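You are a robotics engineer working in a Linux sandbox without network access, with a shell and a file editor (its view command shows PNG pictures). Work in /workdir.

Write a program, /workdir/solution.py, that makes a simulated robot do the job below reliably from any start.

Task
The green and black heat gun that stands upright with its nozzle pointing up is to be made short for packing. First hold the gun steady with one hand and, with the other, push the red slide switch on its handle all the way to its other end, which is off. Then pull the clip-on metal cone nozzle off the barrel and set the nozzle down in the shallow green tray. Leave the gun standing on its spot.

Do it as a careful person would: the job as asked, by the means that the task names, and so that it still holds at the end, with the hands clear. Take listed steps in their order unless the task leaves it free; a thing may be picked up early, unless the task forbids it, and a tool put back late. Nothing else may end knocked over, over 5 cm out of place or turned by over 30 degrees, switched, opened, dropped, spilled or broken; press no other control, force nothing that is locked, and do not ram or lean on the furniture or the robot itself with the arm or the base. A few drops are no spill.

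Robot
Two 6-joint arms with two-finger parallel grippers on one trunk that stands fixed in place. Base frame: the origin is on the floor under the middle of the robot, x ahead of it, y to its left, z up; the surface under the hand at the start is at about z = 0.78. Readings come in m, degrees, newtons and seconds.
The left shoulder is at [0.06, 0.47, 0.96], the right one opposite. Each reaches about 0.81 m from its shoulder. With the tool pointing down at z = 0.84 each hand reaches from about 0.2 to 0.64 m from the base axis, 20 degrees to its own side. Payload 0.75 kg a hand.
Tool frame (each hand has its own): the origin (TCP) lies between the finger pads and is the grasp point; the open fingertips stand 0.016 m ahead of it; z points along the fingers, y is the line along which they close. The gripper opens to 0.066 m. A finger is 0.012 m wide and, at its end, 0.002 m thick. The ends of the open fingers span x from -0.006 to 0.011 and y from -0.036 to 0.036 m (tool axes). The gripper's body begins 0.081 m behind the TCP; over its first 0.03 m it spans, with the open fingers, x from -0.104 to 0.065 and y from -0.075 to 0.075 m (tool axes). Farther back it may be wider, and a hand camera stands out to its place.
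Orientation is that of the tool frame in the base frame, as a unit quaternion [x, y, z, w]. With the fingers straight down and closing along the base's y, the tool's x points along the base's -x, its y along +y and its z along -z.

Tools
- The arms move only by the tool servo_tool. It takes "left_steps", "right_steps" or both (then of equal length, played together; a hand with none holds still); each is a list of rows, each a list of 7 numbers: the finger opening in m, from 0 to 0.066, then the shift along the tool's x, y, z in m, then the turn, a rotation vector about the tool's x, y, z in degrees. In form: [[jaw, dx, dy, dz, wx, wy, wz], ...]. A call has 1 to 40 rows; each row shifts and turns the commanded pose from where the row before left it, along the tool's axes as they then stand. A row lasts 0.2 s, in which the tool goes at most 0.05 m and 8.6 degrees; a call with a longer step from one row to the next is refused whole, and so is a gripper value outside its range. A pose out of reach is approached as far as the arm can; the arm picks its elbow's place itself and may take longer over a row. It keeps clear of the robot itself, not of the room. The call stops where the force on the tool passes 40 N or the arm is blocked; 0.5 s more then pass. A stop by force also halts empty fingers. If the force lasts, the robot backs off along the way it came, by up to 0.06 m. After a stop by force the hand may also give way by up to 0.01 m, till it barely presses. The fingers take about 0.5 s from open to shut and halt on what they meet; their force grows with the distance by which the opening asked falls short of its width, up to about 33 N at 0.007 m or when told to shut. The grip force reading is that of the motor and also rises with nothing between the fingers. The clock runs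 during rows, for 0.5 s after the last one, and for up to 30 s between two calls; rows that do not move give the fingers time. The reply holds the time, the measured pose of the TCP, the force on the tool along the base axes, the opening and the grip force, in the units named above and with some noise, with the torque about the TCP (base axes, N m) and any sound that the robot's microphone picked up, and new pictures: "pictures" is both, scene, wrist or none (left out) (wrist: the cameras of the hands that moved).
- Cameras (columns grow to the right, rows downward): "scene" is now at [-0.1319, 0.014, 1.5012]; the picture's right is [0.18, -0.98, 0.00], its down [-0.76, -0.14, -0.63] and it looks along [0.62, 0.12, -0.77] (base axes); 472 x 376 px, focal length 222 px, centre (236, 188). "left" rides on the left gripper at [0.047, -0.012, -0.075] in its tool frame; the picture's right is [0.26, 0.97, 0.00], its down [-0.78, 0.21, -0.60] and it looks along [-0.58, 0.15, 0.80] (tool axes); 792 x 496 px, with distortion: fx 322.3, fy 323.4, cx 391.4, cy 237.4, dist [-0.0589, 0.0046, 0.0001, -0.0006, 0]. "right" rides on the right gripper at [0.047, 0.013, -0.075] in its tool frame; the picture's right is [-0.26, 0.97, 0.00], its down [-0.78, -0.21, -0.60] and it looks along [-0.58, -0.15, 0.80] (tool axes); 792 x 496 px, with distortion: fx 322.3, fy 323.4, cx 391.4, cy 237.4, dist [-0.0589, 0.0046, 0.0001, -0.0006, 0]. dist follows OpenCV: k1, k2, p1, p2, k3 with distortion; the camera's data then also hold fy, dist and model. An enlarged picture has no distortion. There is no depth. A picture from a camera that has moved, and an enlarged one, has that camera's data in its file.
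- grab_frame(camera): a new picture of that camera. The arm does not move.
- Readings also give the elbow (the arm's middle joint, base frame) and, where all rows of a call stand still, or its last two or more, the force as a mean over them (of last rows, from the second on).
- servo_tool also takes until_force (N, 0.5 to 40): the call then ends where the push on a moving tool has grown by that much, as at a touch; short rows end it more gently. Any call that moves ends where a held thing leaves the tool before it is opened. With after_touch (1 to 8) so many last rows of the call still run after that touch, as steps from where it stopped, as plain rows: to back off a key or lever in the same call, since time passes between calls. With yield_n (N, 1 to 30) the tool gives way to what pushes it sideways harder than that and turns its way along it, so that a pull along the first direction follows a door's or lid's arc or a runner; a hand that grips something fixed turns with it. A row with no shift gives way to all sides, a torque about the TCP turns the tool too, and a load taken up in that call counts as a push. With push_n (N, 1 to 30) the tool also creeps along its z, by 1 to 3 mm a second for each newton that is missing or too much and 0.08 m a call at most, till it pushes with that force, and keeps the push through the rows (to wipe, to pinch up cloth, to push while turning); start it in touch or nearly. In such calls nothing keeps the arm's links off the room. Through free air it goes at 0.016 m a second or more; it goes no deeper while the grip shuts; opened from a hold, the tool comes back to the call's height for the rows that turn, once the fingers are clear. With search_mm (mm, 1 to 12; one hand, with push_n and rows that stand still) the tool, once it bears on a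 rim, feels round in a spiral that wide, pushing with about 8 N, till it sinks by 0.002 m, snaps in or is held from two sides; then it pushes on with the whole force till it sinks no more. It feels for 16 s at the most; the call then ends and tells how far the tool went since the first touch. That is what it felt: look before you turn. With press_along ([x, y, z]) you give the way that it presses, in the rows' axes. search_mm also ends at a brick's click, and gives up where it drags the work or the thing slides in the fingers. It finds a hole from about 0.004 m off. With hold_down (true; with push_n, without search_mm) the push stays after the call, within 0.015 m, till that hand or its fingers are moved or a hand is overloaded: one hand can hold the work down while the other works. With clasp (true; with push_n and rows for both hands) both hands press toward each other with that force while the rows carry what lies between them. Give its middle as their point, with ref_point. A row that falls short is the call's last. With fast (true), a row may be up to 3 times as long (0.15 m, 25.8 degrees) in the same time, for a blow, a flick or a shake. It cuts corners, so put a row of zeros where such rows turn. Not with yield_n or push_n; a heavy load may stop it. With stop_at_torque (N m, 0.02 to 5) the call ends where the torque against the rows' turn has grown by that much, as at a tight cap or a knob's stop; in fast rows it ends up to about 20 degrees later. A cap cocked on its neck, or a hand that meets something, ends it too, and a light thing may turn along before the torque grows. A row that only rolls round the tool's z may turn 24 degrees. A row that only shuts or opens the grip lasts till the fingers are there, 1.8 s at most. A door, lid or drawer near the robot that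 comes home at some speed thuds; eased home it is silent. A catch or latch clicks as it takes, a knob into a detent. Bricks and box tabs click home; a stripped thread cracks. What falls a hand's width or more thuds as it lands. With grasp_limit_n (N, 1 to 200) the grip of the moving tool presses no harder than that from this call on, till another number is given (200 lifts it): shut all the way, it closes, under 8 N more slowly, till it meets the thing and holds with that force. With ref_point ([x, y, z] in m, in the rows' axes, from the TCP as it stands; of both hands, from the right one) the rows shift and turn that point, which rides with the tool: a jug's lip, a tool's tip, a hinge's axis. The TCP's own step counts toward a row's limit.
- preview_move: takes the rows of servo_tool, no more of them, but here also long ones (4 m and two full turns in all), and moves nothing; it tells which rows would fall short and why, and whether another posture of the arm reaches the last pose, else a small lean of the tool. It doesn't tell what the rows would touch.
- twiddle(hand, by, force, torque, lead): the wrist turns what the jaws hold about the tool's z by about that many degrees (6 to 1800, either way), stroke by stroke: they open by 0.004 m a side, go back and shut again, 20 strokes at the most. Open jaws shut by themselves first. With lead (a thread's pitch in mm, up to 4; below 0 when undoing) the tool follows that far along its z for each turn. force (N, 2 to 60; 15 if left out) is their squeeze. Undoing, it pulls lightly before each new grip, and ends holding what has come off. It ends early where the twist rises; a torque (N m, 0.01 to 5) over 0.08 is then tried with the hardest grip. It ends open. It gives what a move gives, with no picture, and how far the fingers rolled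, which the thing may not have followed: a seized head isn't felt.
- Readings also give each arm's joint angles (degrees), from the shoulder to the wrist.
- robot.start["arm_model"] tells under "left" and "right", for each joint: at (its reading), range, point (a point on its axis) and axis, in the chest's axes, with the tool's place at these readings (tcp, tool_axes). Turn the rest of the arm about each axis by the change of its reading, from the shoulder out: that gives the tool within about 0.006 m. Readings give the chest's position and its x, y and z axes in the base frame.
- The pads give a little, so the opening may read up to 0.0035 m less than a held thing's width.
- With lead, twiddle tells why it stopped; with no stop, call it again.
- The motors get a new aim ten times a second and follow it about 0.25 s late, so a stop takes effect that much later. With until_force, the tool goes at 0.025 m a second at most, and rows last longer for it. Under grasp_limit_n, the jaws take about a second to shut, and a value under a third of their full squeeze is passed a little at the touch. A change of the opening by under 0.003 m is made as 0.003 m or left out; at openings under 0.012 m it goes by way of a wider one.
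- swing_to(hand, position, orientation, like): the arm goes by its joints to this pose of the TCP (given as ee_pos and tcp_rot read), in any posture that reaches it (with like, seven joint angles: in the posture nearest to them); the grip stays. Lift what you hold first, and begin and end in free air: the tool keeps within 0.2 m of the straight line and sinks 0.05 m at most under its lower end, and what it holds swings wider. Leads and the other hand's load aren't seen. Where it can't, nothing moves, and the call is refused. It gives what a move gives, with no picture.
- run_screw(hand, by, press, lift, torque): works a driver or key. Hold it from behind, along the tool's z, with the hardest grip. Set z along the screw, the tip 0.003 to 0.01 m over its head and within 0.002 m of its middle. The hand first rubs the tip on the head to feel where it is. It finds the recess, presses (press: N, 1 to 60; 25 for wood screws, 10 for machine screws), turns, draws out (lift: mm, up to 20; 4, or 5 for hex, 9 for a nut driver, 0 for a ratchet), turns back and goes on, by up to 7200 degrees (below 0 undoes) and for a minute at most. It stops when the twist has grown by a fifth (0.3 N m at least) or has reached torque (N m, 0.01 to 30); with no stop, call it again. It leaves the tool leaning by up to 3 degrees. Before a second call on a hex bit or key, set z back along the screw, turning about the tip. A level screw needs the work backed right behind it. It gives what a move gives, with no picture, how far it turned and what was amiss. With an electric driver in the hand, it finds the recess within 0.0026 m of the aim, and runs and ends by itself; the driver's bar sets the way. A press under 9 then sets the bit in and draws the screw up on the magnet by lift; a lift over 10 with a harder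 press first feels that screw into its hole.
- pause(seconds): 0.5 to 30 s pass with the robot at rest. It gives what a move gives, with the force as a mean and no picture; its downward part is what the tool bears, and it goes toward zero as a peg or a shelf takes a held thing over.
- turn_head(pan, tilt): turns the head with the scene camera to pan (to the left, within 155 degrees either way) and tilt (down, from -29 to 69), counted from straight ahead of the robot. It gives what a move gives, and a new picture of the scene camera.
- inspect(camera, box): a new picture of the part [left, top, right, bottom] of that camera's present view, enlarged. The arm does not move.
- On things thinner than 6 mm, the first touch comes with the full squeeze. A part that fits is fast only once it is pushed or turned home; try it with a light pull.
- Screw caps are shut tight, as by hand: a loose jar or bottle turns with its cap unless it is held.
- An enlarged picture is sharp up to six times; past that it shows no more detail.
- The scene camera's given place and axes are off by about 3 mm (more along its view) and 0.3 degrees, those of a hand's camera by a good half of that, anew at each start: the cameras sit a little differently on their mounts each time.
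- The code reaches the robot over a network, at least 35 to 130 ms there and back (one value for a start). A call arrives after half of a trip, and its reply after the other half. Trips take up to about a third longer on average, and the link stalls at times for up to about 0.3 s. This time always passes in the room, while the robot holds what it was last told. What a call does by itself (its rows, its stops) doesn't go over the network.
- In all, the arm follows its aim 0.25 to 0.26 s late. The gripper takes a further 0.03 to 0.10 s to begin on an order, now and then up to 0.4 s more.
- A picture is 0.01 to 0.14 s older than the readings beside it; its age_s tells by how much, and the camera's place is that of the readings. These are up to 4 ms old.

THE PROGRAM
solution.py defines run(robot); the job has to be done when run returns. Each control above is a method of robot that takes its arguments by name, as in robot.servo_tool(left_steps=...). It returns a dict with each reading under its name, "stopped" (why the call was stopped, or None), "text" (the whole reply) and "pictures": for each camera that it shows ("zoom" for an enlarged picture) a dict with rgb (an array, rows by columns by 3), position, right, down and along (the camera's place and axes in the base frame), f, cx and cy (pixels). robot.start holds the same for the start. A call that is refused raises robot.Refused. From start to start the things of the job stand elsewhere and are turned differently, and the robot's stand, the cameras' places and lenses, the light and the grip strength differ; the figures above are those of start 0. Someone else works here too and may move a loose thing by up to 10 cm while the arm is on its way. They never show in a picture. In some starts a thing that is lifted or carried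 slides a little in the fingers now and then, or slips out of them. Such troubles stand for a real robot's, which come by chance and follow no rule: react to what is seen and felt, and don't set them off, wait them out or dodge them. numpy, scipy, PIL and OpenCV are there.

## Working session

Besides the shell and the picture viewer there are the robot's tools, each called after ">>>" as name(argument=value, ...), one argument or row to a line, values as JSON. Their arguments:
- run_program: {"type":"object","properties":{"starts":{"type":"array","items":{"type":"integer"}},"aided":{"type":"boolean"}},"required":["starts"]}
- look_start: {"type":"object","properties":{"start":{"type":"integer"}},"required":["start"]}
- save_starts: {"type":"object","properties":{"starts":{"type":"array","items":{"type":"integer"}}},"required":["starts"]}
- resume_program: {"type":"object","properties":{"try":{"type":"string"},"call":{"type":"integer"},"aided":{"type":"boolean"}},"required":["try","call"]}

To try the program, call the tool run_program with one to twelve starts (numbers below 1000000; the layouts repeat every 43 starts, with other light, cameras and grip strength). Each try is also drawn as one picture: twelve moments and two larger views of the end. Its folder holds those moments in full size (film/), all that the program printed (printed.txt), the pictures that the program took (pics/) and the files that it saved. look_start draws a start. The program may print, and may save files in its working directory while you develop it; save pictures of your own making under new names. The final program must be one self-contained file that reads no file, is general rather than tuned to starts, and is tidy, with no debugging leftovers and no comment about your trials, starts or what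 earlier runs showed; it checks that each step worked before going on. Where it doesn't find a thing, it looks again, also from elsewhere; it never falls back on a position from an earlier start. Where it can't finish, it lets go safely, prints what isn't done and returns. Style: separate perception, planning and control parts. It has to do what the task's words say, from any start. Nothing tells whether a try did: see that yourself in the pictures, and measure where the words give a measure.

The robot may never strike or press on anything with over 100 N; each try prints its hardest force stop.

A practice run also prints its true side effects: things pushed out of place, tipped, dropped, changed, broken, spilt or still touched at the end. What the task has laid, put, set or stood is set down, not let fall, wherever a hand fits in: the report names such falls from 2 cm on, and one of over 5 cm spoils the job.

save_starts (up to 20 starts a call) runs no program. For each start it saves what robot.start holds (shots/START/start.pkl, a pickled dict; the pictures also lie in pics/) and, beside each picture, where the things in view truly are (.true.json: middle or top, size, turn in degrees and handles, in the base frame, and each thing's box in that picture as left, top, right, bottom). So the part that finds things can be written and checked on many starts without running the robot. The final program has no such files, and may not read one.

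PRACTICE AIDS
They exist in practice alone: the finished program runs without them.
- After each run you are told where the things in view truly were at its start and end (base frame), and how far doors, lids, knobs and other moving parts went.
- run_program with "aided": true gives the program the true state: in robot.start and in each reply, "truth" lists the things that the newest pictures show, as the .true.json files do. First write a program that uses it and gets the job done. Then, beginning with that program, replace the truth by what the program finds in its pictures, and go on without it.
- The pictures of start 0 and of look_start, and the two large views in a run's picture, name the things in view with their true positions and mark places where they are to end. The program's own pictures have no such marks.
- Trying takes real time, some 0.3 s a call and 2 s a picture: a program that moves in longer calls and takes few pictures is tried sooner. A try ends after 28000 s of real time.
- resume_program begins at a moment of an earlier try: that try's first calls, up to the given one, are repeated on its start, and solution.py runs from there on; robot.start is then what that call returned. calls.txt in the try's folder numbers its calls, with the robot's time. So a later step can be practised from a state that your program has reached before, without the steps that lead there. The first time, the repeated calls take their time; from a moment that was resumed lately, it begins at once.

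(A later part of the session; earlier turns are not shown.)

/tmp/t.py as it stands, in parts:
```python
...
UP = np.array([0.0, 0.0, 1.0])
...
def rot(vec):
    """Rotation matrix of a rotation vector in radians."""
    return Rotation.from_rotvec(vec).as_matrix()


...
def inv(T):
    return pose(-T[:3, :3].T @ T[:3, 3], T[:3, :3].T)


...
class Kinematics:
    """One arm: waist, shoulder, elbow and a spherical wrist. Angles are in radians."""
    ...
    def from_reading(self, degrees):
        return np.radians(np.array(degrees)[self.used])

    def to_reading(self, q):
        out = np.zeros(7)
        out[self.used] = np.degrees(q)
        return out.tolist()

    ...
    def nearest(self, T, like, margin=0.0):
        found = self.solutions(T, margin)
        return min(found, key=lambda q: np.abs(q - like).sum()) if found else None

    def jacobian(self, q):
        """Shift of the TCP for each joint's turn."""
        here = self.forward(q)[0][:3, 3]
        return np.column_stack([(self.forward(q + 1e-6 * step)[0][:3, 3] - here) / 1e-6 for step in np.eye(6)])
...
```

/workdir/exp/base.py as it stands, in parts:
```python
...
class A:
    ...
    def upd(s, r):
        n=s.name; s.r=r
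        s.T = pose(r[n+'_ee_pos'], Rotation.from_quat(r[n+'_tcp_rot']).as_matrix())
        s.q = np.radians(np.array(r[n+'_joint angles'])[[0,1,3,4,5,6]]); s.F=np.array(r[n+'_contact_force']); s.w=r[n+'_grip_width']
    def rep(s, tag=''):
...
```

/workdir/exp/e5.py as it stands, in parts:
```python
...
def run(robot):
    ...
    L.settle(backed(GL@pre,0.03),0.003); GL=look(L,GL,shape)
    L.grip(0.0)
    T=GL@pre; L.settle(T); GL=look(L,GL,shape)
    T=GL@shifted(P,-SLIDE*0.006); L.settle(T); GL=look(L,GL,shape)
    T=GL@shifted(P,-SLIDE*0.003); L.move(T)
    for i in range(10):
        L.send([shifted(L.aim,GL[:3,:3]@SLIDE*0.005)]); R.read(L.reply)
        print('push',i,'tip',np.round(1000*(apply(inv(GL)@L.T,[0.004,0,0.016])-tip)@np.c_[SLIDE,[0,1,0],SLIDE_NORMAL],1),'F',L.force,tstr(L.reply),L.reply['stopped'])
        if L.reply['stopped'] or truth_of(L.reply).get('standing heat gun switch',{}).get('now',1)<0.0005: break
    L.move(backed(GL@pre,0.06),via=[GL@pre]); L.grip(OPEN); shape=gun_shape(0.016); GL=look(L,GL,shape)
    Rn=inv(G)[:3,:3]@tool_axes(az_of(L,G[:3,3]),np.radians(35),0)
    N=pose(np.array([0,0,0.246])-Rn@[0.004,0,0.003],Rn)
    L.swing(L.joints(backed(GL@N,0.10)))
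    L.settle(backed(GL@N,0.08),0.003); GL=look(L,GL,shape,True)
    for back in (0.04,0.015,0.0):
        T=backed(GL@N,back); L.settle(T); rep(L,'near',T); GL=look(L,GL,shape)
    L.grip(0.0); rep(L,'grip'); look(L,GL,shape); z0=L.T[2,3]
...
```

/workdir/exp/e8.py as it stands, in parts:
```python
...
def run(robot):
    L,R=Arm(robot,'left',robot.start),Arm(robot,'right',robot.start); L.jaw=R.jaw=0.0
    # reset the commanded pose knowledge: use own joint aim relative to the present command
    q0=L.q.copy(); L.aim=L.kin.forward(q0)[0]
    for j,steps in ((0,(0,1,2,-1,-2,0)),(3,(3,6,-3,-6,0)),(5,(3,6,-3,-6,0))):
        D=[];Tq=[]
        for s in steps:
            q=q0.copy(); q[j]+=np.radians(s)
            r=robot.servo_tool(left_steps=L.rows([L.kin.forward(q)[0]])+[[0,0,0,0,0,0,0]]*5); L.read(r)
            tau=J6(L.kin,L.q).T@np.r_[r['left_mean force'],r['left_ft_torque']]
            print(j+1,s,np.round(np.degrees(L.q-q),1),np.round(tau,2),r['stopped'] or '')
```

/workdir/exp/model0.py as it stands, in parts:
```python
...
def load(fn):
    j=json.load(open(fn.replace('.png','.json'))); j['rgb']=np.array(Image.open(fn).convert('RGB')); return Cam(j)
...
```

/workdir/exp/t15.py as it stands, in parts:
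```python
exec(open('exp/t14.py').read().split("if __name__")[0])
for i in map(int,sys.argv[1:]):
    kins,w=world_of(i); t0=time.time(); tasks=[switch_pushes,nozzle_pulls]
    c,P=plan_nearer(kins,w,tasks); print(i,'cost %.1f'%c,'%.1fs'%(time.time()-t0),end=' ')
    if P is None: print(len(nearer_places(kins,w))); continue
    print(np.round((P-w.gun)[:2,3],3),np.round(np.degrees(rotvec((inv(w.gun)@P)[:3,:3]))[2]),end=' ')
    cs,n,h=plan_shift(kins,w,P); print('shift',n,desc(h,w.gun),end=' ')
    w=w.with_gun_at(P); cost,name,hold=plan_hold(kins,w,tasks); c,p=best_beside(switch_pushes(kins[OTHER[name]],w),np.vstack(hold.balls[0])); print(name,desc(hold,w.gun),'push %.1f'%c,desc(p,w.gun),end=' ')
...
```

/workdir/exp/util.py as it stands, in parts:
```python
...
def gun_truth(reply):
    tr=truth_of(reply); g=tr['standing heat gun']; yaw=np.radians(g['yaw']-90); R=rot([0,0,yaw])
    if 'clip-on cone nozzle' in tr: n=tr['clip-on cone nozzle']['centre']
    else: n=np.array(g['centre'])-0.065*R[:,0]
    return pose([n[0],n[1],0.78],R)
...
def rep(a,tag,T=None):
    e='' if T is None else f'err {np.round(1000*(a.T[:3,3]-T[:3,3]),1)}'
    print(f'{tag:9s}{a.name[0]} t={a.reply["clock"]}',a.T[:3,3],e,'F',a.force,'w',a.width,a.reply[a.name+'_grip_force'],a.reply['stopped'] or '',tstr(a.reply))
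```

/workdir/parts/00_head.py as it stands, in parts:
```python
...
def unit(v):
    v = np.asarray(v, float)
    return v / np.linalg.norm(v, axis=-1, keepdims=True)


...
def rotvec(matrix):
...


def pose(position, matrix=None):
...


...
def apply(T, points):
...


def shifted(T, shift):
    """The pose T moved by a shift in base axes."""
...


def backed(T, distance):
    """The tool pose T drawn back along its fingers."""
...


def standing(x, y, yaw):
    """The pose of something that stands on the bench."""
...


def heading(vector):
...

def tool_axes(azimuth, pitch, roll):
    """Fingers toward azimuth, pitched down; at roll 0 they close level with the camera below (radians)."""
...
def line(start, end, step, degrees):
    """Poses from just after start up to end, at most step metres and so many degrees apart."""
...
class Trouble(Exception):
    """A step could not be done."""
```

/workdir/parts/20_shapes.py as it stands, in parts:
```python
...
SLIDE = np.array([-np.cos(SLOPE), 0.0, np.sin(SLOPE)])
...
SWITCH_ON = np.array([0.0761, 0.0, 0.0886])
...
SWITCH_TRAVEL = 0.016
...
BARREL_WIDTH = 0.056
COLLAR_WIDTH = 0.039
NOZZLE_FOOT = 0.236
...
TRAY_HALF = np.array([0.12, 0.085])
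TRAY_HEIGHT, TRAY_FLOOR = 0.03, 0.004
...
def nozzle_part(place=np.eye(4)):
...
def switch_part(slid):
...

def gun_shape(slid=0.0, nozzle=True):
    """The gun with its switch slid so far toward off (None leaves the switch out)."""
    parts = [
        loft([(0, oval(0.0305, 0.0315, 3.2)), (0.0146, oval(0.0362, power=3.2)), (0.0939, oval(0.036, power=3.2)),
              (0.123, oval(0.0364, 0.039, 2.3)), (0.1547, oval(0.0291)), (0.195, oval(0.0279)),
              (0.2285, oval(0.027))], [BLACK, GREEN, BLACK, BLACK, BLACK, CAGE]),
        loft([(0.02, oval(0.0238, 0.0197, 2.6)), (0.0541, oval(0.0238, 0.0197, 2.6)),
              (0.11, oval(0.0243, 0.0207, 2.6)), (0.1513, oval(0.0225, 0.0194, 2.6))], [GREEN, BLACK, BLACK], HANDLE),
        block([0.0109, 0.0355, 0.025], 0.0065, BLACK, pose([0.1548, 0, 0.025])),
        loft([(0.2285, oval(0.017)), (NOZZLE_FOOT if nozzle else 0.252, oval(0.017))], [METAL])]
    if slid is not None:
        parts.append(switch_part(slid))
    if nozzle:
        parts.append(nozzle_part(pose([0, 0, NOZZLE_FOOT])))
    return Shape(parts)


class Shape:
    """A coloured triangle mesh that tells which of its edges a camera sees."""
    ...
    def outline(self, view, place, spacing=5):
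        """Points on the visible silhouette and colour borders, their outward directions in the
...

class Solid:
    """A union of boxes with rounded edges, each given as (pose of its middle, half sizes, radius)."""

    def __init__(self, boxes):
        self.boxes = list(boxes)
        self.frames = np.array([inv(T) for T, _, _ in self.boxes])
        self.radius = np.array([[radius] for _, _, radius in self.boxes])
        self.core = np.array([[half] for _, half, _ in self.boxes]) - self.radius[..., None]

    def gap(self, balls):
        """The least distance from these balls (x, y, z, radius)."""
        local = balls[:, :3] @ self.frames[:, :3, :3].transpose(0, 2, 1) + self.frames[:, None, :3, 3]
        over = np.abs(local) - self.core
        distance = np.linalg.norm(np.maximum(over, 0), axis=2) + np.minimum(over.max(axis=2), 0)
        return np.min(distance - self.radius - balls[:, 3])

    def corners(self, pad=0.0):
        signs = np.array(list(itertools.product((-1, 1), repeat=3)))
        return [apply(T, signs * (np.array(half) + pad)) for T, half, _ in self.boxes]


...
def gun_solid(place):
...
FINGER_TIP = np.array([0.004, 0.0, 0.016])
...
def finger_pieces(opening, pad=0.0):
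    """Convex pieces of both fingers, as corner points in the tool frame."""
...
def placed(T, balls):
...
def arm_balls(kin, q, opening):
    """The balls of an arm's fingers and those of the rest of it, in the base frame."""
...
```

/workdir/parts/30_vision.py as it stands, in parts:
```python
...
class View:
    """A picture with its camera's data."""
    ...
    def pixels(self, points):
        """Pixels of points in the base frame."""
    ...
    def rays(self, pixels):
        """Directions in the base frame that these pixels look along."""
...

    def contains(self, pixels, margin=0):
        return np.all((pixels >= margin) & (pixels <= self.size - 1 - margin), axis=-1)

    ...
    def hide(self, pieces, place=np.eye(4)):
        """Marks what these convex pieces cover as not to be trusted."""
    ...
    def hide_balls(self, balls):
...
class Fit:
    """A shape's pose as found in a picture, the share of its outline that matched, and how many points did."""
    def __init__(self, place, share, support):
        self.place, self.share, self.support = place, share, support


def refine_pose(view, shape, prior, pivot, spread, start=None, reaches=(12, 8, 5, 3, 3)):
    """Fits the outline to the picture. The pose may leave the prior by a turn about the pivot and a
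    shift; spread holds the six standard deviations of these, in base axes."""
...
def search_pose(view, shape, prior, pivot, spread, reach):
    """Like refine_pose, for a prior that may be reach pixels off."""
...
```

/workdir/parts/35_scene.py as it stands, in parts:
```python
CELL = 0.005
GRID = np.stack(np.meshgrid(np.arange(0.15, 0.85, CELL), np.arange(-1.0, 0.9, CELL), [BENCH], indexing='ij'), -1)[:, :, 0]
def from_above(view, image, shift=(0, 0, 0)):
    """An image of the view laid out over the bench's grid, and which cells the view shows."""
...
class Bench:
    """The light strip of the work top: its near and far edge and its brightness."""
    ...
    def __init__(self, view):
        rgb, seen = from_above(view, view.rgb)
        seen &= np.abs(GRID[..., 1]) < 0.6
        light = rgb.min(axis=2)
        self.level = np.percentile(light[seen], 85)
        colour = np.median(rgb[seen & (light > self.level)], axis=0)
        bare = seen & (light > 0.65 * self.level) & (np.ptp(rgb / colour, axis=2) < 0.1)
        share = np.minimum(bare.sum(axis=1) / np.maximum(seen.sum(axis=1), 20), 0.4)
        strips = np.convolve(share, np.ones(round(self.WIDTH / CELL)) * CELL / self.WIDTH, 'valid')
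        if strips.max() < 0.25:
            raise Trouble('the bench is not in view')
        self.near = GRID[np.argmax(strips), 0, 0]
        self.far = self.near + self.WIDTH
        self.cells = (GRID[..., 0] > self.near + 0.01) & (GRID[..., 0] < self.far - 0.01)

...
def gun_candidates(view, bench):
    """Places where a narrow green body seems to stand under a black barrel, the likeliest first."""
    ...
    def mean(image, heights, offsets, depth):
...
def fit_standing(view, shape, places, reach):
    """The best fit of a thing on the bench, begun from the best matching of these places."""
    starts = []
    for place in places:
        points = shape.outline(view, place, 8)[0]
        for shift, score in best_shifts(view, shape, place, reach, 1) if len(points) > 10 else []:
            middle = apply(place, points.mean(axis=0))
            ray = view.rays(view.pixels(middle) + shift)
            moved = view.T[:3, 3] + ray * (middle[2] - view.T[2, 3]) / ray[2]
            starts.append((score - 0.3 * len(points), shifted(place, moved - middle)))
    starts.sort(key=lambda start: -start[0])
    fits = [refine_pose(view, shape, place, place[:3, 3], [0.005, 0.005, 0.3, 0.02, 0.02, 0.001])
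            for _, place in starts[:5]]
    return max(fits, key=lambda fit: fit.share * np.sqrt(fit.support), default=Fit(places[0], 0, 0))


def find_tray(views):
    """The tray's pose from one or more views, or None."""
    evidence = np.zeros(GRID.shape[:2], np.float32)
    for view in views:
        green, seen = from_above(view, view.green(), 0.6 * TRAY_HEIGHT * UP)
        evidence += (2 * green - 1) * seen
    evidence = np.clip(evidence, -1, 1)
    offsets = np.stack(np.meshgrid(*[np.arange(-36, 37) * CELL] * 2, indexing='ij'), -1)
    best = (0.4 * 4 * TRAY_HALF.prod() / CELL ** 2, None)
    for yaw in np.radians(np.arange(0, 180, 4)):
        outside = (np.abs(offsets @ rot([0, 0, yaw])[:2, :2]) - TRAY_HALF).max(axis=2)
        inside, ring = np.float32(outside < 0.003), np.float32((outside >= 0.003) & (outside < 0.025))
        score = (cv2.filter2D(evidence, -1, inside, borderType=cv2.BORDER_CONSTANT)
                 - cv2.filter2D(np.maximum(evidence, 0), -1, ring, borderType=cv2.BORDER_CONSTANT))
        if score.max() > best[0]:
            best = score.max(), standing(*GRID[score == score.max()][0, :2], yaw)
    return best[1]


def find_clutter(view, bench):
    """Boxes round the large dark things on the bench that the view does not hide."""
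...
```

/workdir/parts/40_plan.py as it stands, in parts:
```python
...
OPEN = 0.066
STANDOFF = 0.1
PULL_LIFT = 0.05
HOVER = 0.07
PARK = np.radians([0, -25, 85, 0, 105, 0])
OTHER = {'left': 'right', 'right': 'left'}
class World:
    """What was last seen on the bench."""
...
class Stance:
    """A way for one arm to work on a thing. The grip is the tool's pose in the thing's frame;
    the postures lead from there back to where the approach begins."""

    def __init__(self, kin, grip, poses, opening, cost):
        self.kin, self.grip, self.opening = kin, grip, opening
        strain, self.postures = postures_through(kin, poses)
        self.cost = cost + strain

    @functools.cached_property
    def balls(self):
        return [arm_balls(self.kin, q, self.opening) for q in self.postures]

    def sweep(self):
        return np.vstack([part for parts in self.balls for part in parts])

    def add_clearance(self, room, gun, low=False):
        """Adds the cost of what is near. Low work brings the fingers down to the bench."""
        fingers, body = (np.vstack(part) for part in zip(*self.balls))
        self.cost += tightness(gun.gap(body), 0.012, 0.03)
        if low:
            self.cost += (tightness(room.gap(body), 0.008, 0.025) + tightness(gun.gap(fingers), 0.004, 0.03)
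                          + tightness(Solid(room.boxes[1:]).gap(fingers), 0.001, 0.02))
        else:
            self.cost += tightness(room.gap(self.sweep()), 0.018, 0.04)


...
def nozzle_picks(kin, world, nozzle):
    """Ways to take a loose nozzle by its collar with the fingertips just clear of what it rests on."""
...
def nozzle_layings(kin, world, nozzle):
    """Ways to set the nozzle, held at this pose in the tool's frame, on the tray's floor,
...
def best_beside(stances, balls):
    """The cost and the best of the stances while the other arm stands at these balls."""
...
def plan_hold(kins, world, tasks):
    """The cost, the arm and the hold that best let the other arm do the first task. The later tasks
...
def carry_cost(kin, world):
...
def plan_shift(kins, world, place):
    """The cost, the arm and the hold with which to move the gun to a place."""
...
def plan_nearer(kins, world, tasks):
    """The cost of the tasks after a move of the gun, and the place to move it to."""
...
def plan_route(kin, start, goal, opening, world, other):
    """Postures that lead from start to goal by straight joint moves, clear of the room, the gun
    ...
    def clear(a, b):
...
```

```bash
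cd /workdir
cat > parts/50_arm.py <<'E'


# ----------------------------------------------------------------------------------------------
# Control
# ----------------------------------------------------------------------------------------------

class Arm:
    """Moves one arm. Friction lets each soft joint rest anywhere in a band round its aim, so the
    aims sent lead the wanted path by the edge of that band, and by the give under a wanted force."""
    STIFFNESS = np.degrees([2.8, 3.7, 6.5, 0.28, 2.3, 0.28])

    def __init__(self, robot, name):
        self.robot, self.name = robot, name
        self.kin = Kinematics(robot.start['arm_model'][name], np.array(robot.start['chest position']))
        self.read(robot.start)
        self.jaw = OPEN
        self.aim, self.bias = self.T.copy(), np.zeros(6)

    def read(self, reply):
        self.reply = reply
        self.T = pose(reply[self.name + '_ee_pos'], Rotation.from_quat(reply[self.name + '_tcp_rot']).as_matrix())
        self.q = self.kin.from_reading(reply[self.name + '_joint angles'])
        self.width = reply[self.name + '_grip_width']

    def balls(self):
        return np.vstack(arm_balls(self.kin, self.q, self.width))

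    def joints(self, T, like=None):
        q = self.kin.nearest(T, self.q if like is None else like)
        if q is None:
            raise Trouble(f'the {self.name} arm cannot reach a pose')
        return q

    def band(self, q):
        """Reading minus aim for each joint while it turns forward and while it turns back."""
        T, _, wrist = self.kin.forward(q)
        near, far = (np.linalg.norm((p - self.kin.shoulder)[:2]) for p in (wrist, T[:3, 3]))
        forward = np.radians([-0.16, 1.3 * (near - 0.27), 0.02, -0.2, -0.03, -0.2])
        back = np.radians([0.16, 2.8 * near + 1.8 * far, 0.82, 0.2, 0.38, 0.2])
        return forward + self.bias, back + self.bias

    def lag(self):
        here, aimed = self.kin.nearest(self.T, self.q), self.kin.nearest(self.aim, self.q)
        return np.mean(self.band(self.q), axis=0) if here is None or aimed is None else here - aimed

    def learn_bias(self):
        lag = self.lag()
        self.bias = np.clip(self.bias + lag - np.clip(lag, *self.band(self.q)), -np.radians(3), np.radians(3))

    def give(self, q, force):
        """How far the aims must lead the joints for the tool to exert a force."""
        return np.asarray(force) @ self.kin.jacobian(q) / self.STIFFNESS

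    def aims_along(self, poses, force=(0, 0, 0)):
        """Aims that carry the tool through these poses against a load."""
        q, lag, aims = self.joints(self.T), self.lag(), []
        give = self.give(q, force)
        for T in poses:
            target = self.joints(T, q)
            forward, back = self.band(target)
            turning = np.clip((target - q) / np.radians(0.05), -1, 1)
            edge = np.where(turning > 0, forward, back)
            lag = np.clip(lag + np.abs(turning) * (edge - lag), forward, back)
            if not aims:
                aims.append(self.kin.forward(q - lag + give)[0])
            q = target
            aims.append(self.kin.forward(q - lag + give)[0])
        return aims

    def rows(self, aims):
        """Rows of servo_tool that lead through these aims."""
        rows = []
        for goal in aims:
            for T in line(self.aim, goal, 0.045, 8.0):
                step = inv(self.aim) @ T
                rows.append([self.jaw, *step[:3, 3].tolist(), *np.degrees(rotvec(step[:3, :3])).tolist()])
                self.aim = T
        return rows

    def send(self, aims):
        """Runs through the aims and tells whether no call was stopped."""
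        for first in range(0, len(aims), 18):
            self.read(self.robot.servo_tool(**{self.name + '_steps': self.rows(aims[first:first + 18])}))
            if self.reply['stopped']:
                self.aim, self.bias = self.T.copy(), np.zeros(6)
                return False
        return True

    def move(self, T, step=0.015):
        """Goes in a straight line through free air."""
        if not self.send(self.aims_along(line(self.T, T, step, 5.0))):
            raise Trouble(f'the {self.name} arm was stopped: {self.reply["stopped"]}')
        self.learn_bias()

    def miss(self, T):
        return np.linalg.norm(self.T[:3, 3] - T[:3, 3])

    def settle(self, T, tolerance, step=0.01):
        """Goes to a pose and corrects until the reading is close to it."""
        for _ in range(4):
            self.move(T, step)
            if self.miss(T) < tolerance:
                break

    def lower_to_touch(self, most):
        """Goes down in short steps until the tool no longer follows. Tells whether it touched."""
        start, stalls = self.T, 0
        while stalls < 3 and start[2, 3] - self.T[2, 3] < most:
            height = self.T[2, 3]
            self.move(shifted(start, (height - start[2, 3] - 0.004) * UP))
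            stalls = stalls + 1 if height - self.T[2, 3] < 0.0013 else 0
        self.bias = np.zeros(6)
        return stalls == 3

    def press(self, force, at=None, rows=2):
        """Keeps the tool at a pose, by default where it is, exerting a force."""
        q = self.joints(self.T if at is None else at)
        return self.send([self.kin.forward(q - np.mean(self.band(q), axis=0) + self.give(q, force))[0]] * rows)

    def swing(self, q):
        """Goes to a posture by the joints."""
        self.bias = np.zeros(6)
        aim = q - np.mean(self.band(q), axis=0)
        T = self.kin.forward(aim)[0]
        self.read(self.robot.swing_to(hand=self.name, position=T[:3, 3].tolist(), like=self.kin.to_reading(aim),
                                      orientation=Rotation.from_matrix(T[:3, :3]).as_quat().tolist()))
        self.aim = self.T.copy() if self.reply['stopped'] else T
        if self.reply['stopped']:
            raise Trouble(f'the {self.name} arm was stopped: {self.reply["stopped"]}')

    def grip(self, opening):
        if opening != self.jaw:
            self.jaw = opening
            self.send([self.aim] * 3)
E
python3 - <<'E'
p='/workdir/parts/35_scene.py'; s=open(p).read()
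s=s.replace("        self.level = np.percentile(light[seen], 85)\n        colour = np.median(rgb[seen & (light > self.level)], axis=0)\n","        self.level = np.percentile(light[seen], 85)\n        self.colour = np.median(rgb[seen & (light >= self.level)], axis=0)\n").replace("np.ptp(rgb / colour,","np.ptp(rgb / self.colour,")
s=s.replace('''            ray = view.rays(view.pixels(middle) + shift)
            moved = view.T[:3, 3] + ray * (middle[2] - view.T[2, 3]) / ray[2]
''','''            moved = view.point_at(view.pixels(middle) + shift, middle[2])
''')
s=s.replace('''def find_tray(views):
    """The tray's pose from one or more views, or None."""
    evidence = np.zeros(GRID.shape[:2], np.float32)
    for view in views:
        green, seen = from_above(view, view.green(), 0.6 * TRAY_HEIGHT * UP)
        evidence += (2 * green - 1) * seen
    evidence = np.clip(evidence, -1, 1)
''','''def fit_gun(view, shape, place, widest):
    """The gun near a place, turned from it by up to so many degrees."""
    for turns, reach in ((np.arange(-widest, widest + 1, 15), 36), (np.arange(-12, 13, 3), 3)):
        fit = fit_standing(view, shape, [place @ pose([0, 0, 0], rot(turn * UP)) for turn in np.radians(turns)], reach)
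        place = fit.place = standing(*apply(fit.place, 0.12 * UP)[:2], heading(fit.place[:, 0]))
    return fit


def green_evidence(view):
    """For each cell of the grid: 1 where the tray's green is seen, -1 where not, 0 where hidden."""
    green, seen = from_above(view, view.green(), 0.6 * TRAY_HEIGHT * UP)
    return np.float32((2 * green - 1) * seen)


def tray_has_moved(view, tray):
    evidence = green_evidence(view)
    outside = (np.abs(apply(inv(tray), GRID)[..., :2]) - TRAY_HALF).max(axis=2)
    wrong = ((outside < -0.02) & (evidence < -0.5)) | ((outside > 0.02) & (outside < 0.12) & (evidence > 0.5))
    return ndimage.binary_opening(wrong, np.ones((2, 2))).sum() * CELL ** 2 > 0.0015


def find_tray(view):
    """The tray's pose, or None."""
    evidence = green_evidence(view)
''')
s+='''

def nozzle_candidates(view, bench):
    """Points on the bench where the nozzle's blue band may lie, the likeliest first."""
    r, g, b = np.moveaxis(view.rgb / bench.colour, 2, 0)
    blue = np.clip((b - np.maximum(r, g) - 0.015) / (b + 0.1) - 0.08, 0, 0.2) * (view.hidden == 0)
    blue = cv2.GaussianBlur(np.float32(blue), (0, 0), 2)
    rows, columns = np.nonzero((blue == ndimage.maximum_filter(blue, 31)) & (blue > 0.015))
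    points = [view.point_at([u, v], BENCH + 0.02) for v, u in sorted(zip(rows, columns), key=lambda at: -blue[at])]
    return [point for point in points if bench.near < point[0] < bench.far + 0.02][:3]


def fit_loose_nozzle(view, point, floor):
    """The nozzle near a point, standing or fallen onto its side."""
    lying = rot([0, np.radians(104), 0])
    turns = [np.eye(3), *(rot(turn * UP) @ R for turn in np.radians(np.arange(0, 360, 15)) for R in (lying,))]
    places = [pose([*(point - 0.006 * R[:, 2])[:2], floor - nozzle_part(pose([0, 0, 0], R))[0][:, 2].min()], R) for R in turns]
    return fit_standing(view, NOZZLE, places, 24)


def switch_position(view, gun):
    """How far the switch has slid toward off, or None if too little of it is seen."""
    r, g, b = np.moveaxis(view.rgb, 2, 0)
    red = np.clip(((r - np.maximum(g, b)) / (r + 8) - 0.3) / 0.15, 0, 1)
    evidence, best = (2 * red - 1) * (view.hidden == 0), (0.45, None)
    for slid in np.arange(-0.003, SWITCH_TRAVEL + 0.0031, 0.0005):
        mask = np.zeros(red.shape, np.uint8)
        corners = view.pixels(apply(gun, switch_part(slid)[0]))
        cv2.fillConvexPoly(mask, cv2.convexHull(np.round(16 * corners).astype(np.int32)), 1, shift=4)
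        if mask.any() and evidence[mask > 0].mean() > best[0]:
            best = evidence[mask > 0].mean(), slid
    return best[1]
'''
open(p,'w').write(s)
p='/workdir/parts/30_vision.py'; s=open(p).read()
s=s.replace('''    def contains(self''','''    def point_at(self, pixel, height):
        """The point at this height that a pixel shows."""
        ray = self.rays(pixel)
        return self.T[:3, 3] + ray * (height - self.T[2, 3]) / ray[2]

    def contains(self''')
s=s.replace('''        self.place, self.share, self.support = place, share, support
''','''        self.place, self.share, self.support = place, share, support

    def good(self):
        return self.share > 0.4 and self.support >= 25
''')
open(p,'w').write(s)
p='/workdir/parts/20_shapes.py'; s=open(p).read()
s=s.replace('''class Solid:''','''NOZZLE = Shape([nozzle_part()])
NOZZLE_SEAT = pose([0, 0, NOZZLE_FOOT])


class Solid:''').replace("nozzle_part(pose([0, 0, NOZZLE_FOOT]))","nozzle_part(NOZZLE_SEAT)")
open(p,'w').write(s)
E
cat > parts/60_job.py <<'E'


class Job:
    """The steps of the task, each checked and tried again from a fresh look if it fails."""
    ATTEMPTS = 5
    HOLD_DOWN = 16.0

    def __init__(self, robot):
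        self.robot = robot
        self.arms = {name: Arm(robot, name) for name in ('left', 'right')}
        self.kins = {name: arm.kin for name, arm in self.arms.items()}
        self.world = self.scene = None
        self.holder = self.held_gun = None
        self.carrier = self.carried = None
        self.exits = {}
        self.spot = None
        self.slid = 0.0
        self.nozzle_on = True

    # Looking

    def gun_shape(self, switch=True):
        return gun_shape(self.slid if switch else None, self.nozzle_on)

    def masked(self, picture):
        view = View(picture)
        for arm in self.arms.values():
            view.hide_balls(arm.balls() + [0, 0, 0, 0.012])
        return view

    def look(self):
        self.scene = self.masked(self.robot.grab_frame(camera='scene')['pictures']['scene'])
        return self.scene

    def zoom(self, point, radius):
        """An enlarged scene picture of what lies within a radius of a point."""
        size = self.scene.size
        half = self.scene.focal[0] * radius / np.linalg.norm(point - self.scene.T[:3, 3]) * size / size[1]
        middle = np.clip(self.scene.pixels(point), half, size - half)
        box = np.r_[middle - half, middle + half].astype(int).tolist()
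        return self.masked(self.robot.inspect(camera='scene', box=box)['pictures']['zoom'])

    def see_gun(self, place, widest):
        return fit_gun(self.zoom(apply(place, 0.12 * UP), 0.21), self.gun_shape(), place, widest)

    def survey(self):
        """Finds the bench, the gun, the tray and what else stands there."""
        for pan, tilt in ((-4, 52), (-25, 48), (20, 48), (0, 38)):
            view = self.scene = self.masked(self.robot.turn_head(pan=pan, tilt=tilt)['pictures']['scene'])
            bench = Bench(view)
            fits = (self.see_gun(pose(point), 180) for point in gun_candidates(view, bench)) if bench.found else ()
            gun = next((fit.place for fit in fits if fit.good()), None)
            if gun is not None:
                view.hide(gun_solid(gun).corners(0.006))
                tray = find_tray(view)
                if tray is not None:
                    self.world = World(bench, gun, tray, find_clutter(view, bench))
                    return
        raise Trouble('the standing gun and the tray were not found')

    def find_nozzle(self):
        """The pose of the nozzle where it rests in the tray or on the bench, or None."""
        bench, tray = self.world.bench, self.world.tray
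        strip = [np.array([(bench.near + bench.far) / 2, y, BENCH]) for y in np.arange(-0.6, 0.8, 0.32)]
        for middle in [tray[:3, 3]] + sorted(strip, key=lambda point: abs(point[1] - self.world.gun[1, 3])):
            view = self.zoom(middle, 0.17)
            view.hide(gun_solid(self.world.gun).corners())
            for point in nozzle_candidates(view, bench):
                fit = fit_loose_nozzle(self.zoom(point, 0.1), point, BENCH + TRAY_FLOOR * self.in_tray(point))
                if fit.good():
                    return fit.place
        return None

    def in_tray(self, point):
        return bool(np.all(np.abs(apply(inv(self.world.tray), point)[:2]) < TRAY_HALF - 0.01))

    def hand_view(self, arm, gun=None):
        """A picture of a hand's camera with the robot masked. The gun's pose as this arm has it
        tells best where the other hand is while that one holds the gun."""
        view = View(self.robot.grab_frame(camera=arm.name)['pictures'][arm.name])
        view.hide(finger_pieces(arm.width, 0.001), arm.T)
        other = self.arms[OTHER[arm.name]]
        change = gun @ inv(self.held_gun) if other is self.holder and gun is not None else np.eye(4)
        view.hide_balls(placed(change, other.balls() + [0, 0, 0, 0.004]))
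        return view

    def track(self, arm, view, shape, prior, first=False):
        """A thing's pose in the frame of this arm's readings, which is some millimetres and degrees off."""
        pivot = arm.T[:3, 3]
        fits = [] if first else [refine_pose(view, shape, prior, pivot, [0.02] * 3 + [0.004] * 3)]
        if first or fits[0].share < 0.55:
            fits.append(search_pose(view, shape, prior, pivot, [0.05] * 3 + [0.012] * 3, 75 if first else 30))
        fit = max(fits, key=lambda fit: fit.share)
        if not fit.good():
            raise Trouble(f'the {arm.name} camera does not show the work where it should be')
        return fit.place

    # Moving

    def travel(self, arm, posture):
        other = self.arms[OTHER[arm.name]].balls()
        for q in plan_route(arm.kin, arm.q, posture, arm.width, self.world, other):
            arm.swing(q)

    def approach(self, arm, stance, shape, place, short=(0, 0, 0)):
        """Brings a hand to its grip on a thing, or short of it, guided by its camera.
        Returns the thing's pose as this arm has it."""
        grip = shifted(stance.grip, short)
        self.travel(arm, stance.postures[-1])
        arm.grip(stance.opening)
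        self.exits[arm.name] = [backed(place @ grip, STANDOFF)]
        for back, tolerance in ((STANDOFF, 0.004), (0.055, 0.002), (0.02, 0.0015), (0, 0.001), (0, 0.001), (0, 0.001)):
            arm.settle(backed(place @ grip, back), tolerance)
            view = self.hand_view(arm, place)
            place = self.track(arm, view, shape, place, back == STANDOFF)
            self.exits[arm.name] = [backed(place @ grip, STANDOFF)]
            if arm.miss(place @ grip) < 0.0015:
                break
        if arm.miss(place @ grip) > 0.005:
            raise Trouble(f'the {arm.name} hand does not get to its grip')
        return place

    def withdraw(self, arm):
        """Takes a hand back out of close work."""
        for T in self.exits.pop(arm.name, []):
            arm.move(T, 0.01)

    def let_go(self, arm):
        if arm.name in self.exits:
            arm.press(0 * UP)
            if arm.width > 0.004:
                arm.grip(OPEN)
            self.withdraw(arm)
        if arm is self.holder:
            self.holder = None

    def park(self, arm):
        if np.abs(arm.q - PARK).max() > np.radians(5):
            if self.world is None:
                arm.swing(PARK)
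            else:
                self.travel(arm, PARK)

    def clear_hands(self):
        """Lets go of everything but a nozzle that is being carried, and parks both arms."""
        arms = sorted(self.arms.values(), key=lambda arm: arm is self.holder)
        if self.carrier and self.carrier.width < 0.006:
            self.carrier = None
        for arm in arms:
            if arm is self.carrier:
                self.withdraw(arm)
            else:
                self.let_go(arm)
            self.park(arm)

    # Holding and moving the gun

    def grasp_gun(self, name, stance):
        arm = self.arms[name]
        gun = self.approach(arm, stance, self.gun_shape(), self.world.gun)
        arm.grip(0.0)
        if abs(arm.width - BARREL_WIDTH) > 0.006:
            raise Trouble('the barrel is not between the fingers')
        self.holder, self.held_gun = arm, self.track(arm, self.hand_view(arm), self.gun_shape(), gun)
        self.exits[name] = [backed(arm.T, STANDOFF)]
        self.update_gun(self.world.gun)

    def update_gun(self, expected):
        fit = self.see_gun(expected, 15)
        self.world.gun = fit.place if fit.good() else expected

    def shift_gun(self, place):
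        """Lifts the gun just clear of the bench and stands it at another place."""
        cost, name, stance = plan_shift(self.kins, self.world, place)
        if cost == np.inf:
            raise Trouble('the gun cannot be moved')
        self.grasp_gun(name, stance)
        if self.spot is None:
            self.spot = self.world.gun
        arm, lift = self.holder, 0.014 * UP
        start, goal = arm.T, place @ inv(self.world.gun) @ arm.T
        try:
            arm.settle(shifted(start, lift), 0.003, 0.004)
            for T in line(start, goal, 0.035, 10):
                arm.settle(shifted(T, lift), 0.006, 0.006)
        finally:
            arm.lower_to_touch(0.04)
            self.exits[name] = [backed(arm.T, STANDOFF)]
        self.clear_hands()
        self.survey()

    def steady_gun(self, tasks):
        """Holds the gun down so that the other hand, which is returned, can do the first task."""
        if self.holder and self.plan_work(tasks[0])[0] < 4:
            return self.arms[OTHER[self.holder.name]]
        self.clear_hands()
        cost, name, stance = plan_hold(self.kins, self.world, tasks)
        if cost > 10:
            nearer_cost, place = plan_nearer(self.kins, self.world, tasks)
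            if nearer_cost < cost - 2:
                self.shift_gun(place)
                cost, name, stance = plan_hold(self.kins, self.world, tasks)
        if cost == np.inf:
            raise Trouble('the gun is out of reach of one arm')
        self.grasp_gun(name, stance)
        self.holder.press(-self.HOLD_DOWN * UP)
        return self.arms[OTHER[name]]

    def plan_work(self, task):
        kin = self.kins[OTHER[self.holder.name]]
        cost, stance = best_beside(task(kin, self.world), self.holder.balls())
        return cost + (carry_cost(kin, self.world) if task is nozzle_pulls else 0), stance

    def begin_work(self, tasks):
        arm = self.steady_gun(tasks)
        cost, stance = self.plan_work(tasks[0])
        if cost == np.inf:
            raise Trouble('there is no room for the second hand')
        return arm, stance

    # The switch

    def switch_off(self):
        arm, stance = self.begin_work([switch_pushes, nozzle_pulls])
        gun = self.approach(arm, stance, self.gun_shape(False), self.world.gun, (self.slid - 0.005) * SLIDE)
        for limit in (18, 26, 34):
            gun, stalled = self.push(arm, stance.grip, gun, limit)
            arm.settle(shifted(arm.T, -0.006 * gun[:3, :3] @ SLIDE), 0.003)
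            arm.settle(backed(gun @ stance.grip, 0.045), 0.004)
            view = self.hand_view(arm, gun)
            gun = self.track(arm, view, self.gun_shape(False), gun)
            slid = switch_position(view, gun)
            self.slid = float(np.clip(stalled if slid is None else slid, 0, SWITCH_TRAVEL))
            if self.slid > SWITCH_TRAVEL - 0.002:
                self.slid = SWITCH_TRAVEL
                self.withdraw(arm)
                return
            for back in (0.015, 0):
                arm.settle(backed(gun @ shifted(stance.grip, (self.slid - 0.005) * SLIDE), back), 0.001)
                gun = self.track(arm, self.hand_view(arm, gun), self.gun_shape(False), gun)
        raise Trouble('the switch does not go to its end')

    def push(self, arm, grip, gun, limit):
        """Pushes the switch, harder each time that it stalls, until it stays at its end.
        Returns the gun's pose and how far the fingertips got along the slide."""
        def progress():
            return (apply(inv(gun) @ arm.T, FINGER_TIP) - apply(grip, FINGER_TIP)) @ SLIDE

        first, force, got, at_end = gun, 0.0, progress(), 0
        while force <= limit and at_end < 2:
            goal = gun @ shifted(grip, (got + 0.004) * SLIDE)
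            free = arm.send(arm.aims_along([goal] * 2, -force * gun[:3, 0]))
            gun = self.track(arm, self.hand_view(arm, gun), self.gun_shape(False), gun)
            before, got = got, progress()
            if not free or got > SWITCH_TRAVEL + 0.006 or np.linalg.norm((gun - first) @ [*SWITCH_ON, 1]) > 0.015:
                break
            if got - before < 0.0012:
                force += 2.0
                at_end += got > SWITCH_TRAVEL - 0.003
        return gun, got

    # The nozzle

    def pull_nozzle(self):
        """Pulls the nozzle off and takes it clear of the gun."""
        arm, stance = self.begin_work([nozzle_pulls])
        gun = self.approach(arm, stance, self.gun_shape(), self.world.gun)
        arm.grip(0.0)
        if abs(arm.width - COLLAR_WIDTH) > 0.004:
            raise Trouble("the nozzle's collar is not between the fingers")
        start, popped = arm.T, False
        for force in np.arange(10, 37, 2):
            if force > self.HOLD_DOWN + 6:
                self.holder.press(-(force - 6) * UP)
            free = arm.press(force * UP, start, 4)
            popped = popped or 'pop' in str(arm.reply.get('heard'))
            if popped or not free or arm.T[2, 3] - start[2, 3] > 0.015:
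                break
        risen = arm.T[2, 3] - start[2, 3] > 0.015
        arm.press(0 * UP)
        self.holder.press(-self.HOLD_DOWN * UP)
        self.exits[arm.name] = [backed(arm.T, STANDOFF)]
        if popped or (risen and abs(arm.width - COLLAR_WIDTH) < 0.004):
            self.nozzle_on = False
        if self.nozzle_on or arm.width < 0.006:
            self.let_go(arm)
            return
        self.carrier, self.carried = arm, inv(start) @ gun @ NOZZLE_SEAT
        up = shifted(start, max(PULL_LIFT - 0.01, arm.T[2, 3] - start[2, 3]) * UP)
        self.exits[arm.name] = [up, shifted(up, -STANDOFF * unit(up[:3, 2] * [1, 1, 0]))]
        self.withdraw(arm)

    def pick_nozzle(self, nozzle):
        """Takes up a nozzle that has dropped."""
        cost, arm, stance = min(((s.cost + carry_cost(arm.kin, self.world), arm, s) for arm in self.arms.values()
                                 for s in nozzle_picks(arm.kin, self.world, nozzle)),
                                key=lambda option: option[0], default=(np.inf, None, None))
        if cost == np.inf:
            raise Trouble('the dropped nozzle is out of reach')
        nozzle = self.approach(arm, stance, NOZZLE, nozzle)
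        arm.grip(0.0)
        if arm.width < 0.02:
            raise Trouble('the dropped nozzle is not between the fingers')
        self.carrier, self.carried = arm, inv(arm.T) @ nozzle
        self.exits[arm.name] = [shifted(arm.T, HOVER * UP)]
        self.withdraw(arm)

    def plan_laying(self):
        arm = self.carrier
        return best_beside(nozzle_layings(arm.kin, self.world, self.carried), self.arms[OTHER[arm.name]].balls())

    def lay_nozzle(self):
        arm = self.carrier
        cost, stance = self.plan_laying()
        if self.holder and cost > 3:
            other = self.holder
            self.let_go(other)
            self.park(other)
            cost, stance = self.plan_laying()
        if cost == np.inf:
            raise Trouble('the tray is out of reach')
        self.travel(arm, stance.postures[-1])
        view = self.look()
        view.hide(gun_solid(self.world.gun).corners(0.01))
        if tray_has_moved(view, self.world.tray):
            raise Trouble('the tray has been moved')
        down = self.world.tray @ stance.grip
        self.exits[arm.name] = [shifted(down, HOVER * UP)]
        arm.settle(shifted(down, 0.04 * UP), 0.004)
        if not arm.lower_to_touch(0.075):
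            raise Trouble("the tray's floor was not felt")
        self.carrier = None
        arm.grip(OPEN)
        arm.press(0 * UP)
        self.withdraw(arm)

    def nozzle_to_tray(self):
        for _ in range(2 * self.ATTEMPTS):
            if self.carrier:
                self.lay_nozzle()
                self.clear_hands()
                self.survey()
            elif self.nozzle_on:
                self.pull_nozzle()
            else:
                self.clear_hands()
                nozzle = self.find_nozzle()
                if nozzle is None:
                    raise Trouble('the nozzle is not in sight')
                if self.in_tray(apply(nozzle, 0.025 * UP)):
                    return
                self.pick_nozzle(nozzle)
        raise Trouble('the nozzle keeps slipping')

    def return_gun(self):
        """Stands the gun back on its spot if it had to be moved."""
        for _ in range(3):
            if self.spot is None or np.abs((self.world.gun - self.spot) @ [[0, 0.1], [0, 0], [0, 0], [1, 1]]).max() < 0.012:
                return
            self.shift_gun(self.spot)
        raise Trouble('the gun does not come to rest on its spot')

    # The whole task

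    def attempt(self, step):
        """Runs a step until it succeeds. Returns the last trouble if it never does."""
        trouble = None
        for _ in range(self.ATTEMPTS):
            try:
                if trouble or self.world is None:
                    self.clear_hands()
                    self.survey()
                step()
                return None
            except (Trouble, self.robot.Refused) as error:
                trouble = error
        return trouble

    def finish(self):
        if self.carrier:
            self.lay_nozzle()
        self.clear_hands()


def run(robot):
    job = Job(robot)
    trouble = job.attempt(job.switch_off)
    if trouble:
        print(f'Not done: the switch is not off and the nozzle was left on ({trouble}).')
    else:
        trouble = job.attempt(job.nozzle_to_tray)
        if trouble:
            print(f'Not done: the nozzle is not in the tray ({trouble}).')
    for step, undone in ((job.finish, 'the hands are not parked'), (job.return_gun, 'the gun is not on its spot')):
        trouble = job.attempt(step)
        if trouble:
            print(f'Not done: {undone} ({trouble}).')
E
python3 - <<'E'
p='/workdir/parts/35_scene.py'; s=open(p).read()
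s=s.replace('''        if strips.max() < 0.25:
            raise Trouble('the bench is not in view')
''','''        self.found = strips.max() > 0.25
''')
open(p,'w').write(s)
p='/workdir/parts/20_shapes.py'; s=open(p).read()
s=s.replace("def gun_shape(slid=0.0, nozzle=True):","@functools.lru_cache(maxsize=8)\ndef gun_shape(slid=0.0, nozzle=True):")
open(p,'w').write(s)
E
cat > exp/dbg.py <<'E'


# ---- development logging only ----
import pickle, traceback, time as _time
from PIL import Image
np.set_printoptions(precision=4, suppress=True, linewidth=200)
LOG=open('log.txt','w'); ST={'n':0,'truth':{}, 'clock':0,'views':[]}
def log(*a): print('%5.1f'%ST['clock'],*a,file=LOG,flush=True)
def tstr():
    tr=ST['truth']; g=tr.get('standing heat gun',{}); n=tr.get('clip-on cone nozzle',{})
    return f"g{g.get('centre')} y{g.get('yaw')} t{g.get('tilt')} sw{tr.get('standing heat gun switch',{}).get('now')} n{n.get('centre')} t{n.get('tilt')}" if tr else ''
class Spy:
    def __init__(s,r): s.r=r; s.start=r.start; s.Refused=r.Refused; s.n=0
    def __getattr__(s,k):
        f=getattr(s.r,k)
        def g(**kw):
            try: r=f(**kw)
            except s.Refused as e: log('REFUSED',k,e); raise
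            s.n+=1; ST['clock']=r.get('clock',ST['clock']); ST['call']=s.n
            for th in r.get('truth',[]): ST['truth'][th['name']+('T' if 'top' in th else '')]=th
            if r.get('stopped') or r.get('heard'): log('  !',s.n,k,r.get('stopped'),r.get('heard'))
            odd=[l for l in r['text'].split('\n') if 'short' in l or 'out of reach' in l]
            if odd: log('  ?',s.n,k,odd)
            return r
        return g
def overlay(view,shape,place,txt,k=1):
    im=(255*(np.clip(view.rgb,0,255)/255.)**0.7).astype(np.uint8); im[view.hidden>0]=im[view.hidden>0]*[1,0.75,0.75]
    if shape is not None:
        for u in view.pixels(apply(place,shape.outline(view,place,3)[0])): cv2.circle(im,(int(round(u[0])),int(round(u[1]))),0 if k==1 else 1,(255,255,0),-1)
    ST['n']+=1; cv2.putText(im,f"{ST['n']} {txt}",(4,22),0,0.7,(0,255,255),2); Image.fromarray(im).save(f"ov{ST['n']:03d}.jpg",quality=88); return ST['n']
def wrap(cls,name,after=None,before=None):
    f=getattr(cls,name)
    def g(self,*a,**k):
        if before: before(self,*a,**k)
        r=f(self,*a,**k)
        if after: after(self,r,*a,**k)
        return r
    setattr(cls,name,g)
def desc(s,frame):
    R=(frame@s.grip)[:3,:3]; az=heading(R[:,2]); p=np.arcsin(-R[2,2]); R0=tool_axes(az,p,0); roll=np.arctan2(R[:,0]@R0[:,1],R[:,0]@R0[:,0])
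    return '%.1f(az%.0f p%.0f r%.0f) q%s'%(s.cost,np.degrees(az),np.degrees(p),np.degrees(roll),np.round(np.degrees(s.postures[0])).astype(int))
FITS=[]
_rp,_sp=refine_pose,search_pose
def refine_pose(*a,**k):
    f=_rp(*a,**k); FITS.append(f); return f
_track=Job.track
def track(self,arm,view,shape,prior,first=False):
    FITS.clear()
    try: p=_track(self,arm,view,shape,prior,first); f=[f for f in FITS if f.place is p][0]
    except Trouble: p=None; f=max(FITS,key=lambda f:f.share,default=Fit(prior,0,0))
    d=f.place@inv(prior); n=overlay(view,shape,f.place,'%s %.2f %d'%(arm.name,f.share,f.support))
    ST['views'].append(dict(n=n,call=ST['call'],T=view.T,hand=arm.T,width=arm.width,prior=prior,place=f.place,first=first,name=arm.name,slid=self.slid,on=self.nozzle_on,noz=shape is NOZZLE))
    log('  ov',n,arm.name[0],'%.2f'%f.share,f.support,len(FITS),np.round(1000*(apply(d,arm.T[:3,3])-arm.T[:3,3]),1),np.round(np.degrees(rotvec(d[:3,:3])),1),'F',np.round(arm.reply[arm.name+'_contact_force']),tstr() if ST.get('pushing') else '')
    if p is None: raise Trouble('lost')
    return p
Job.track=track
_fg=fit_gun
def fit_gun(view,shape,place,widest):
    f=_fg(view,shape,place,widest); n=overlay(view,shape,f.place,'scene %.2f %d'%(f.share,f.support))
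    log('  scene ov',n,'%.2f'%f.share,f.support,f.place[:2,3],'yaw %.1f'%(np.degrees(heading(f.place[:,0]))+90),tstr()); return f
_fl=fit_loose_nozzle
def fit_loose_nozzle(view,point,floor):
    f=_fl(view,point,floor); n=overlay(view,NOZZLE,f.place,'nozzle %.2f %d'%(f.share,f.support))
    log('  nozzle ov',n,'%.2f'%f.share,f.support,apply(f.place,0.03*UP),f.place[:3,2],tstr()); return f
_sw=switch_position
def switch_position(view,gun):
    s=_sw(view,gun); log('  switch seen',s,tstr()); return s
for nm in ('survey','clear_hands','shift_gun','switch_off','pull_nozzle','pick_nozzle','lay_nozzle','find_nozzle'):
    wrap(Job,nm,before=lambda s,*a,nm=nm:log(nm,'call',ST.get('call')))
wrap(Job,'approach',before=lambda s,arm,st,sh,pl,*a:log('approach',arm.name,desc(st,pl)),after=lambda s,r,arm,st,*a:log('  arrived call',ST['call'],tstr()))
wrap(Job,'push',before=lambda s,*a:ST.update(pushing=1),after=lambda s,r,*a:(ST.update(pushing=0),log('  pushed %.4f'%r[1])))
wrap(Job,'plan_laying',after=lambda s,r:log('  laying %.1f'%r[0],desc(r[1],s.world.tray) if r[1] else ''))
wrap(Arm,'grip',after=lambda s,r,o:log('  grip',s.name,o,s.width,s.reply[s.name+'_grip_force'],tstr()))
wrap(Arm,'press',after=lambda s,r,f,*a:log('  press',s.name,np.round(f),'z %.4f'%s.T[2,3],np.round(s.reply.get(s.name+'_mean force',s.reply[s.name+'_contact_force'])),s.width,tstr()))
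wrap(Arm,'swing',after=lambda s,r,q:log('  swing',s.name,np.round(np.degrees(q)).astype(int),'off',np.round(np.degrees(s.q-q),1)))
wrap(Arm,'lower_to_touch',after=lambda s,r,m:log('  touched',r,s.T[:3,3],s.width,tstr()))
_aa=Arm.aims_along
def aims_along(self,poses,force=(0,0,0)):
    if np.any(force): log('  force %.0f'%np.linalg.norm(force))
    return _aa(self,poses,force)
Arm.aims_along=aims_along
_ti=Trouble.__init__
def tinit(self,*a): _ti(self,*a); log('TROUBLE',*a,tstr()); print('trouble:',*a)
Trouble.__init__=tinit
_run=run
def run(robot):
    t0=_time.process_time()
    try: _run(Spy(robot))
    finally: log('end cpu %.0f'%(_time.process_time()-t0),tstr()); pickle.dump(ST['views'],open('views.pkl','wb'))
E
cat > dev.sh <<'E'
#!/bin/bash
cd /workdir; ./build.sh parts/*.py exp/dbg.py "$@"
E
chmod +x dev.sh; ./dev.sh; python3 -c "import pyflakes" 2>&1
```

```text
Traceback (most recent call last):
  File "<string>", line 1, in <module>
    import pyflakes
ModuleNotFoundError: No module named 'pyflakes'
```

>>> run_program(
  starts=[0],
  aided=true,
)

```text
start 0: the program ran to its end; ended at 24 s after 12 calls; force stops 0; side effects: none; picture: runs/016_start0/film.png
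truly, at the start (base frame, m): standing heat gun middle [0.431, -0.027, 0.906], turned -74.0 degrees; standing heat gun switch middle [0.42, -0.03, 0.868], slid to 0.016 (shut 0.0, open 0.016); clip-on cone nozzle middle [0.493, -0.009, 1.046], turned -74.0 degrees; passed tray top [0.36, 0.246, 0.784], turned 5.0 degrees; passed tray middle [0.36, 0.246, 0.795], turned 5.0 degrees
truly, at the end (base frame, m): standing heat gun middle [0.431, -0.027, 0.906], turned -74.0 degrees; standing heat gun switch middle [0.42, -0.03, 0.868], slid to 0.016 (shut 0.0, open 0.016); clip-on cone nozzle middle [0.493, -0.009, 1.046], turned -74.0 degrees; passed tray top [0.36, 0.246, 0.784], turned 5.0 degrees; parts tray middle [0.39, -0.419, 0.84], turned 89.0 degrees
truly, parts that move: standing heat gun switch slides from 0 (shut) to 16 (open) mm: 16 at the start, 16 to 16 on the way, 16 at the end
trouble: there is no free way for the arm
trouble: there is no free way for the arm
trouble: there is no free way for the arm
trouble: there is no free way for the arm
trouble: there is no free way for the arm
Not done: the switch is not off and the nozzle was left on (there is no free way for the arm).
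```

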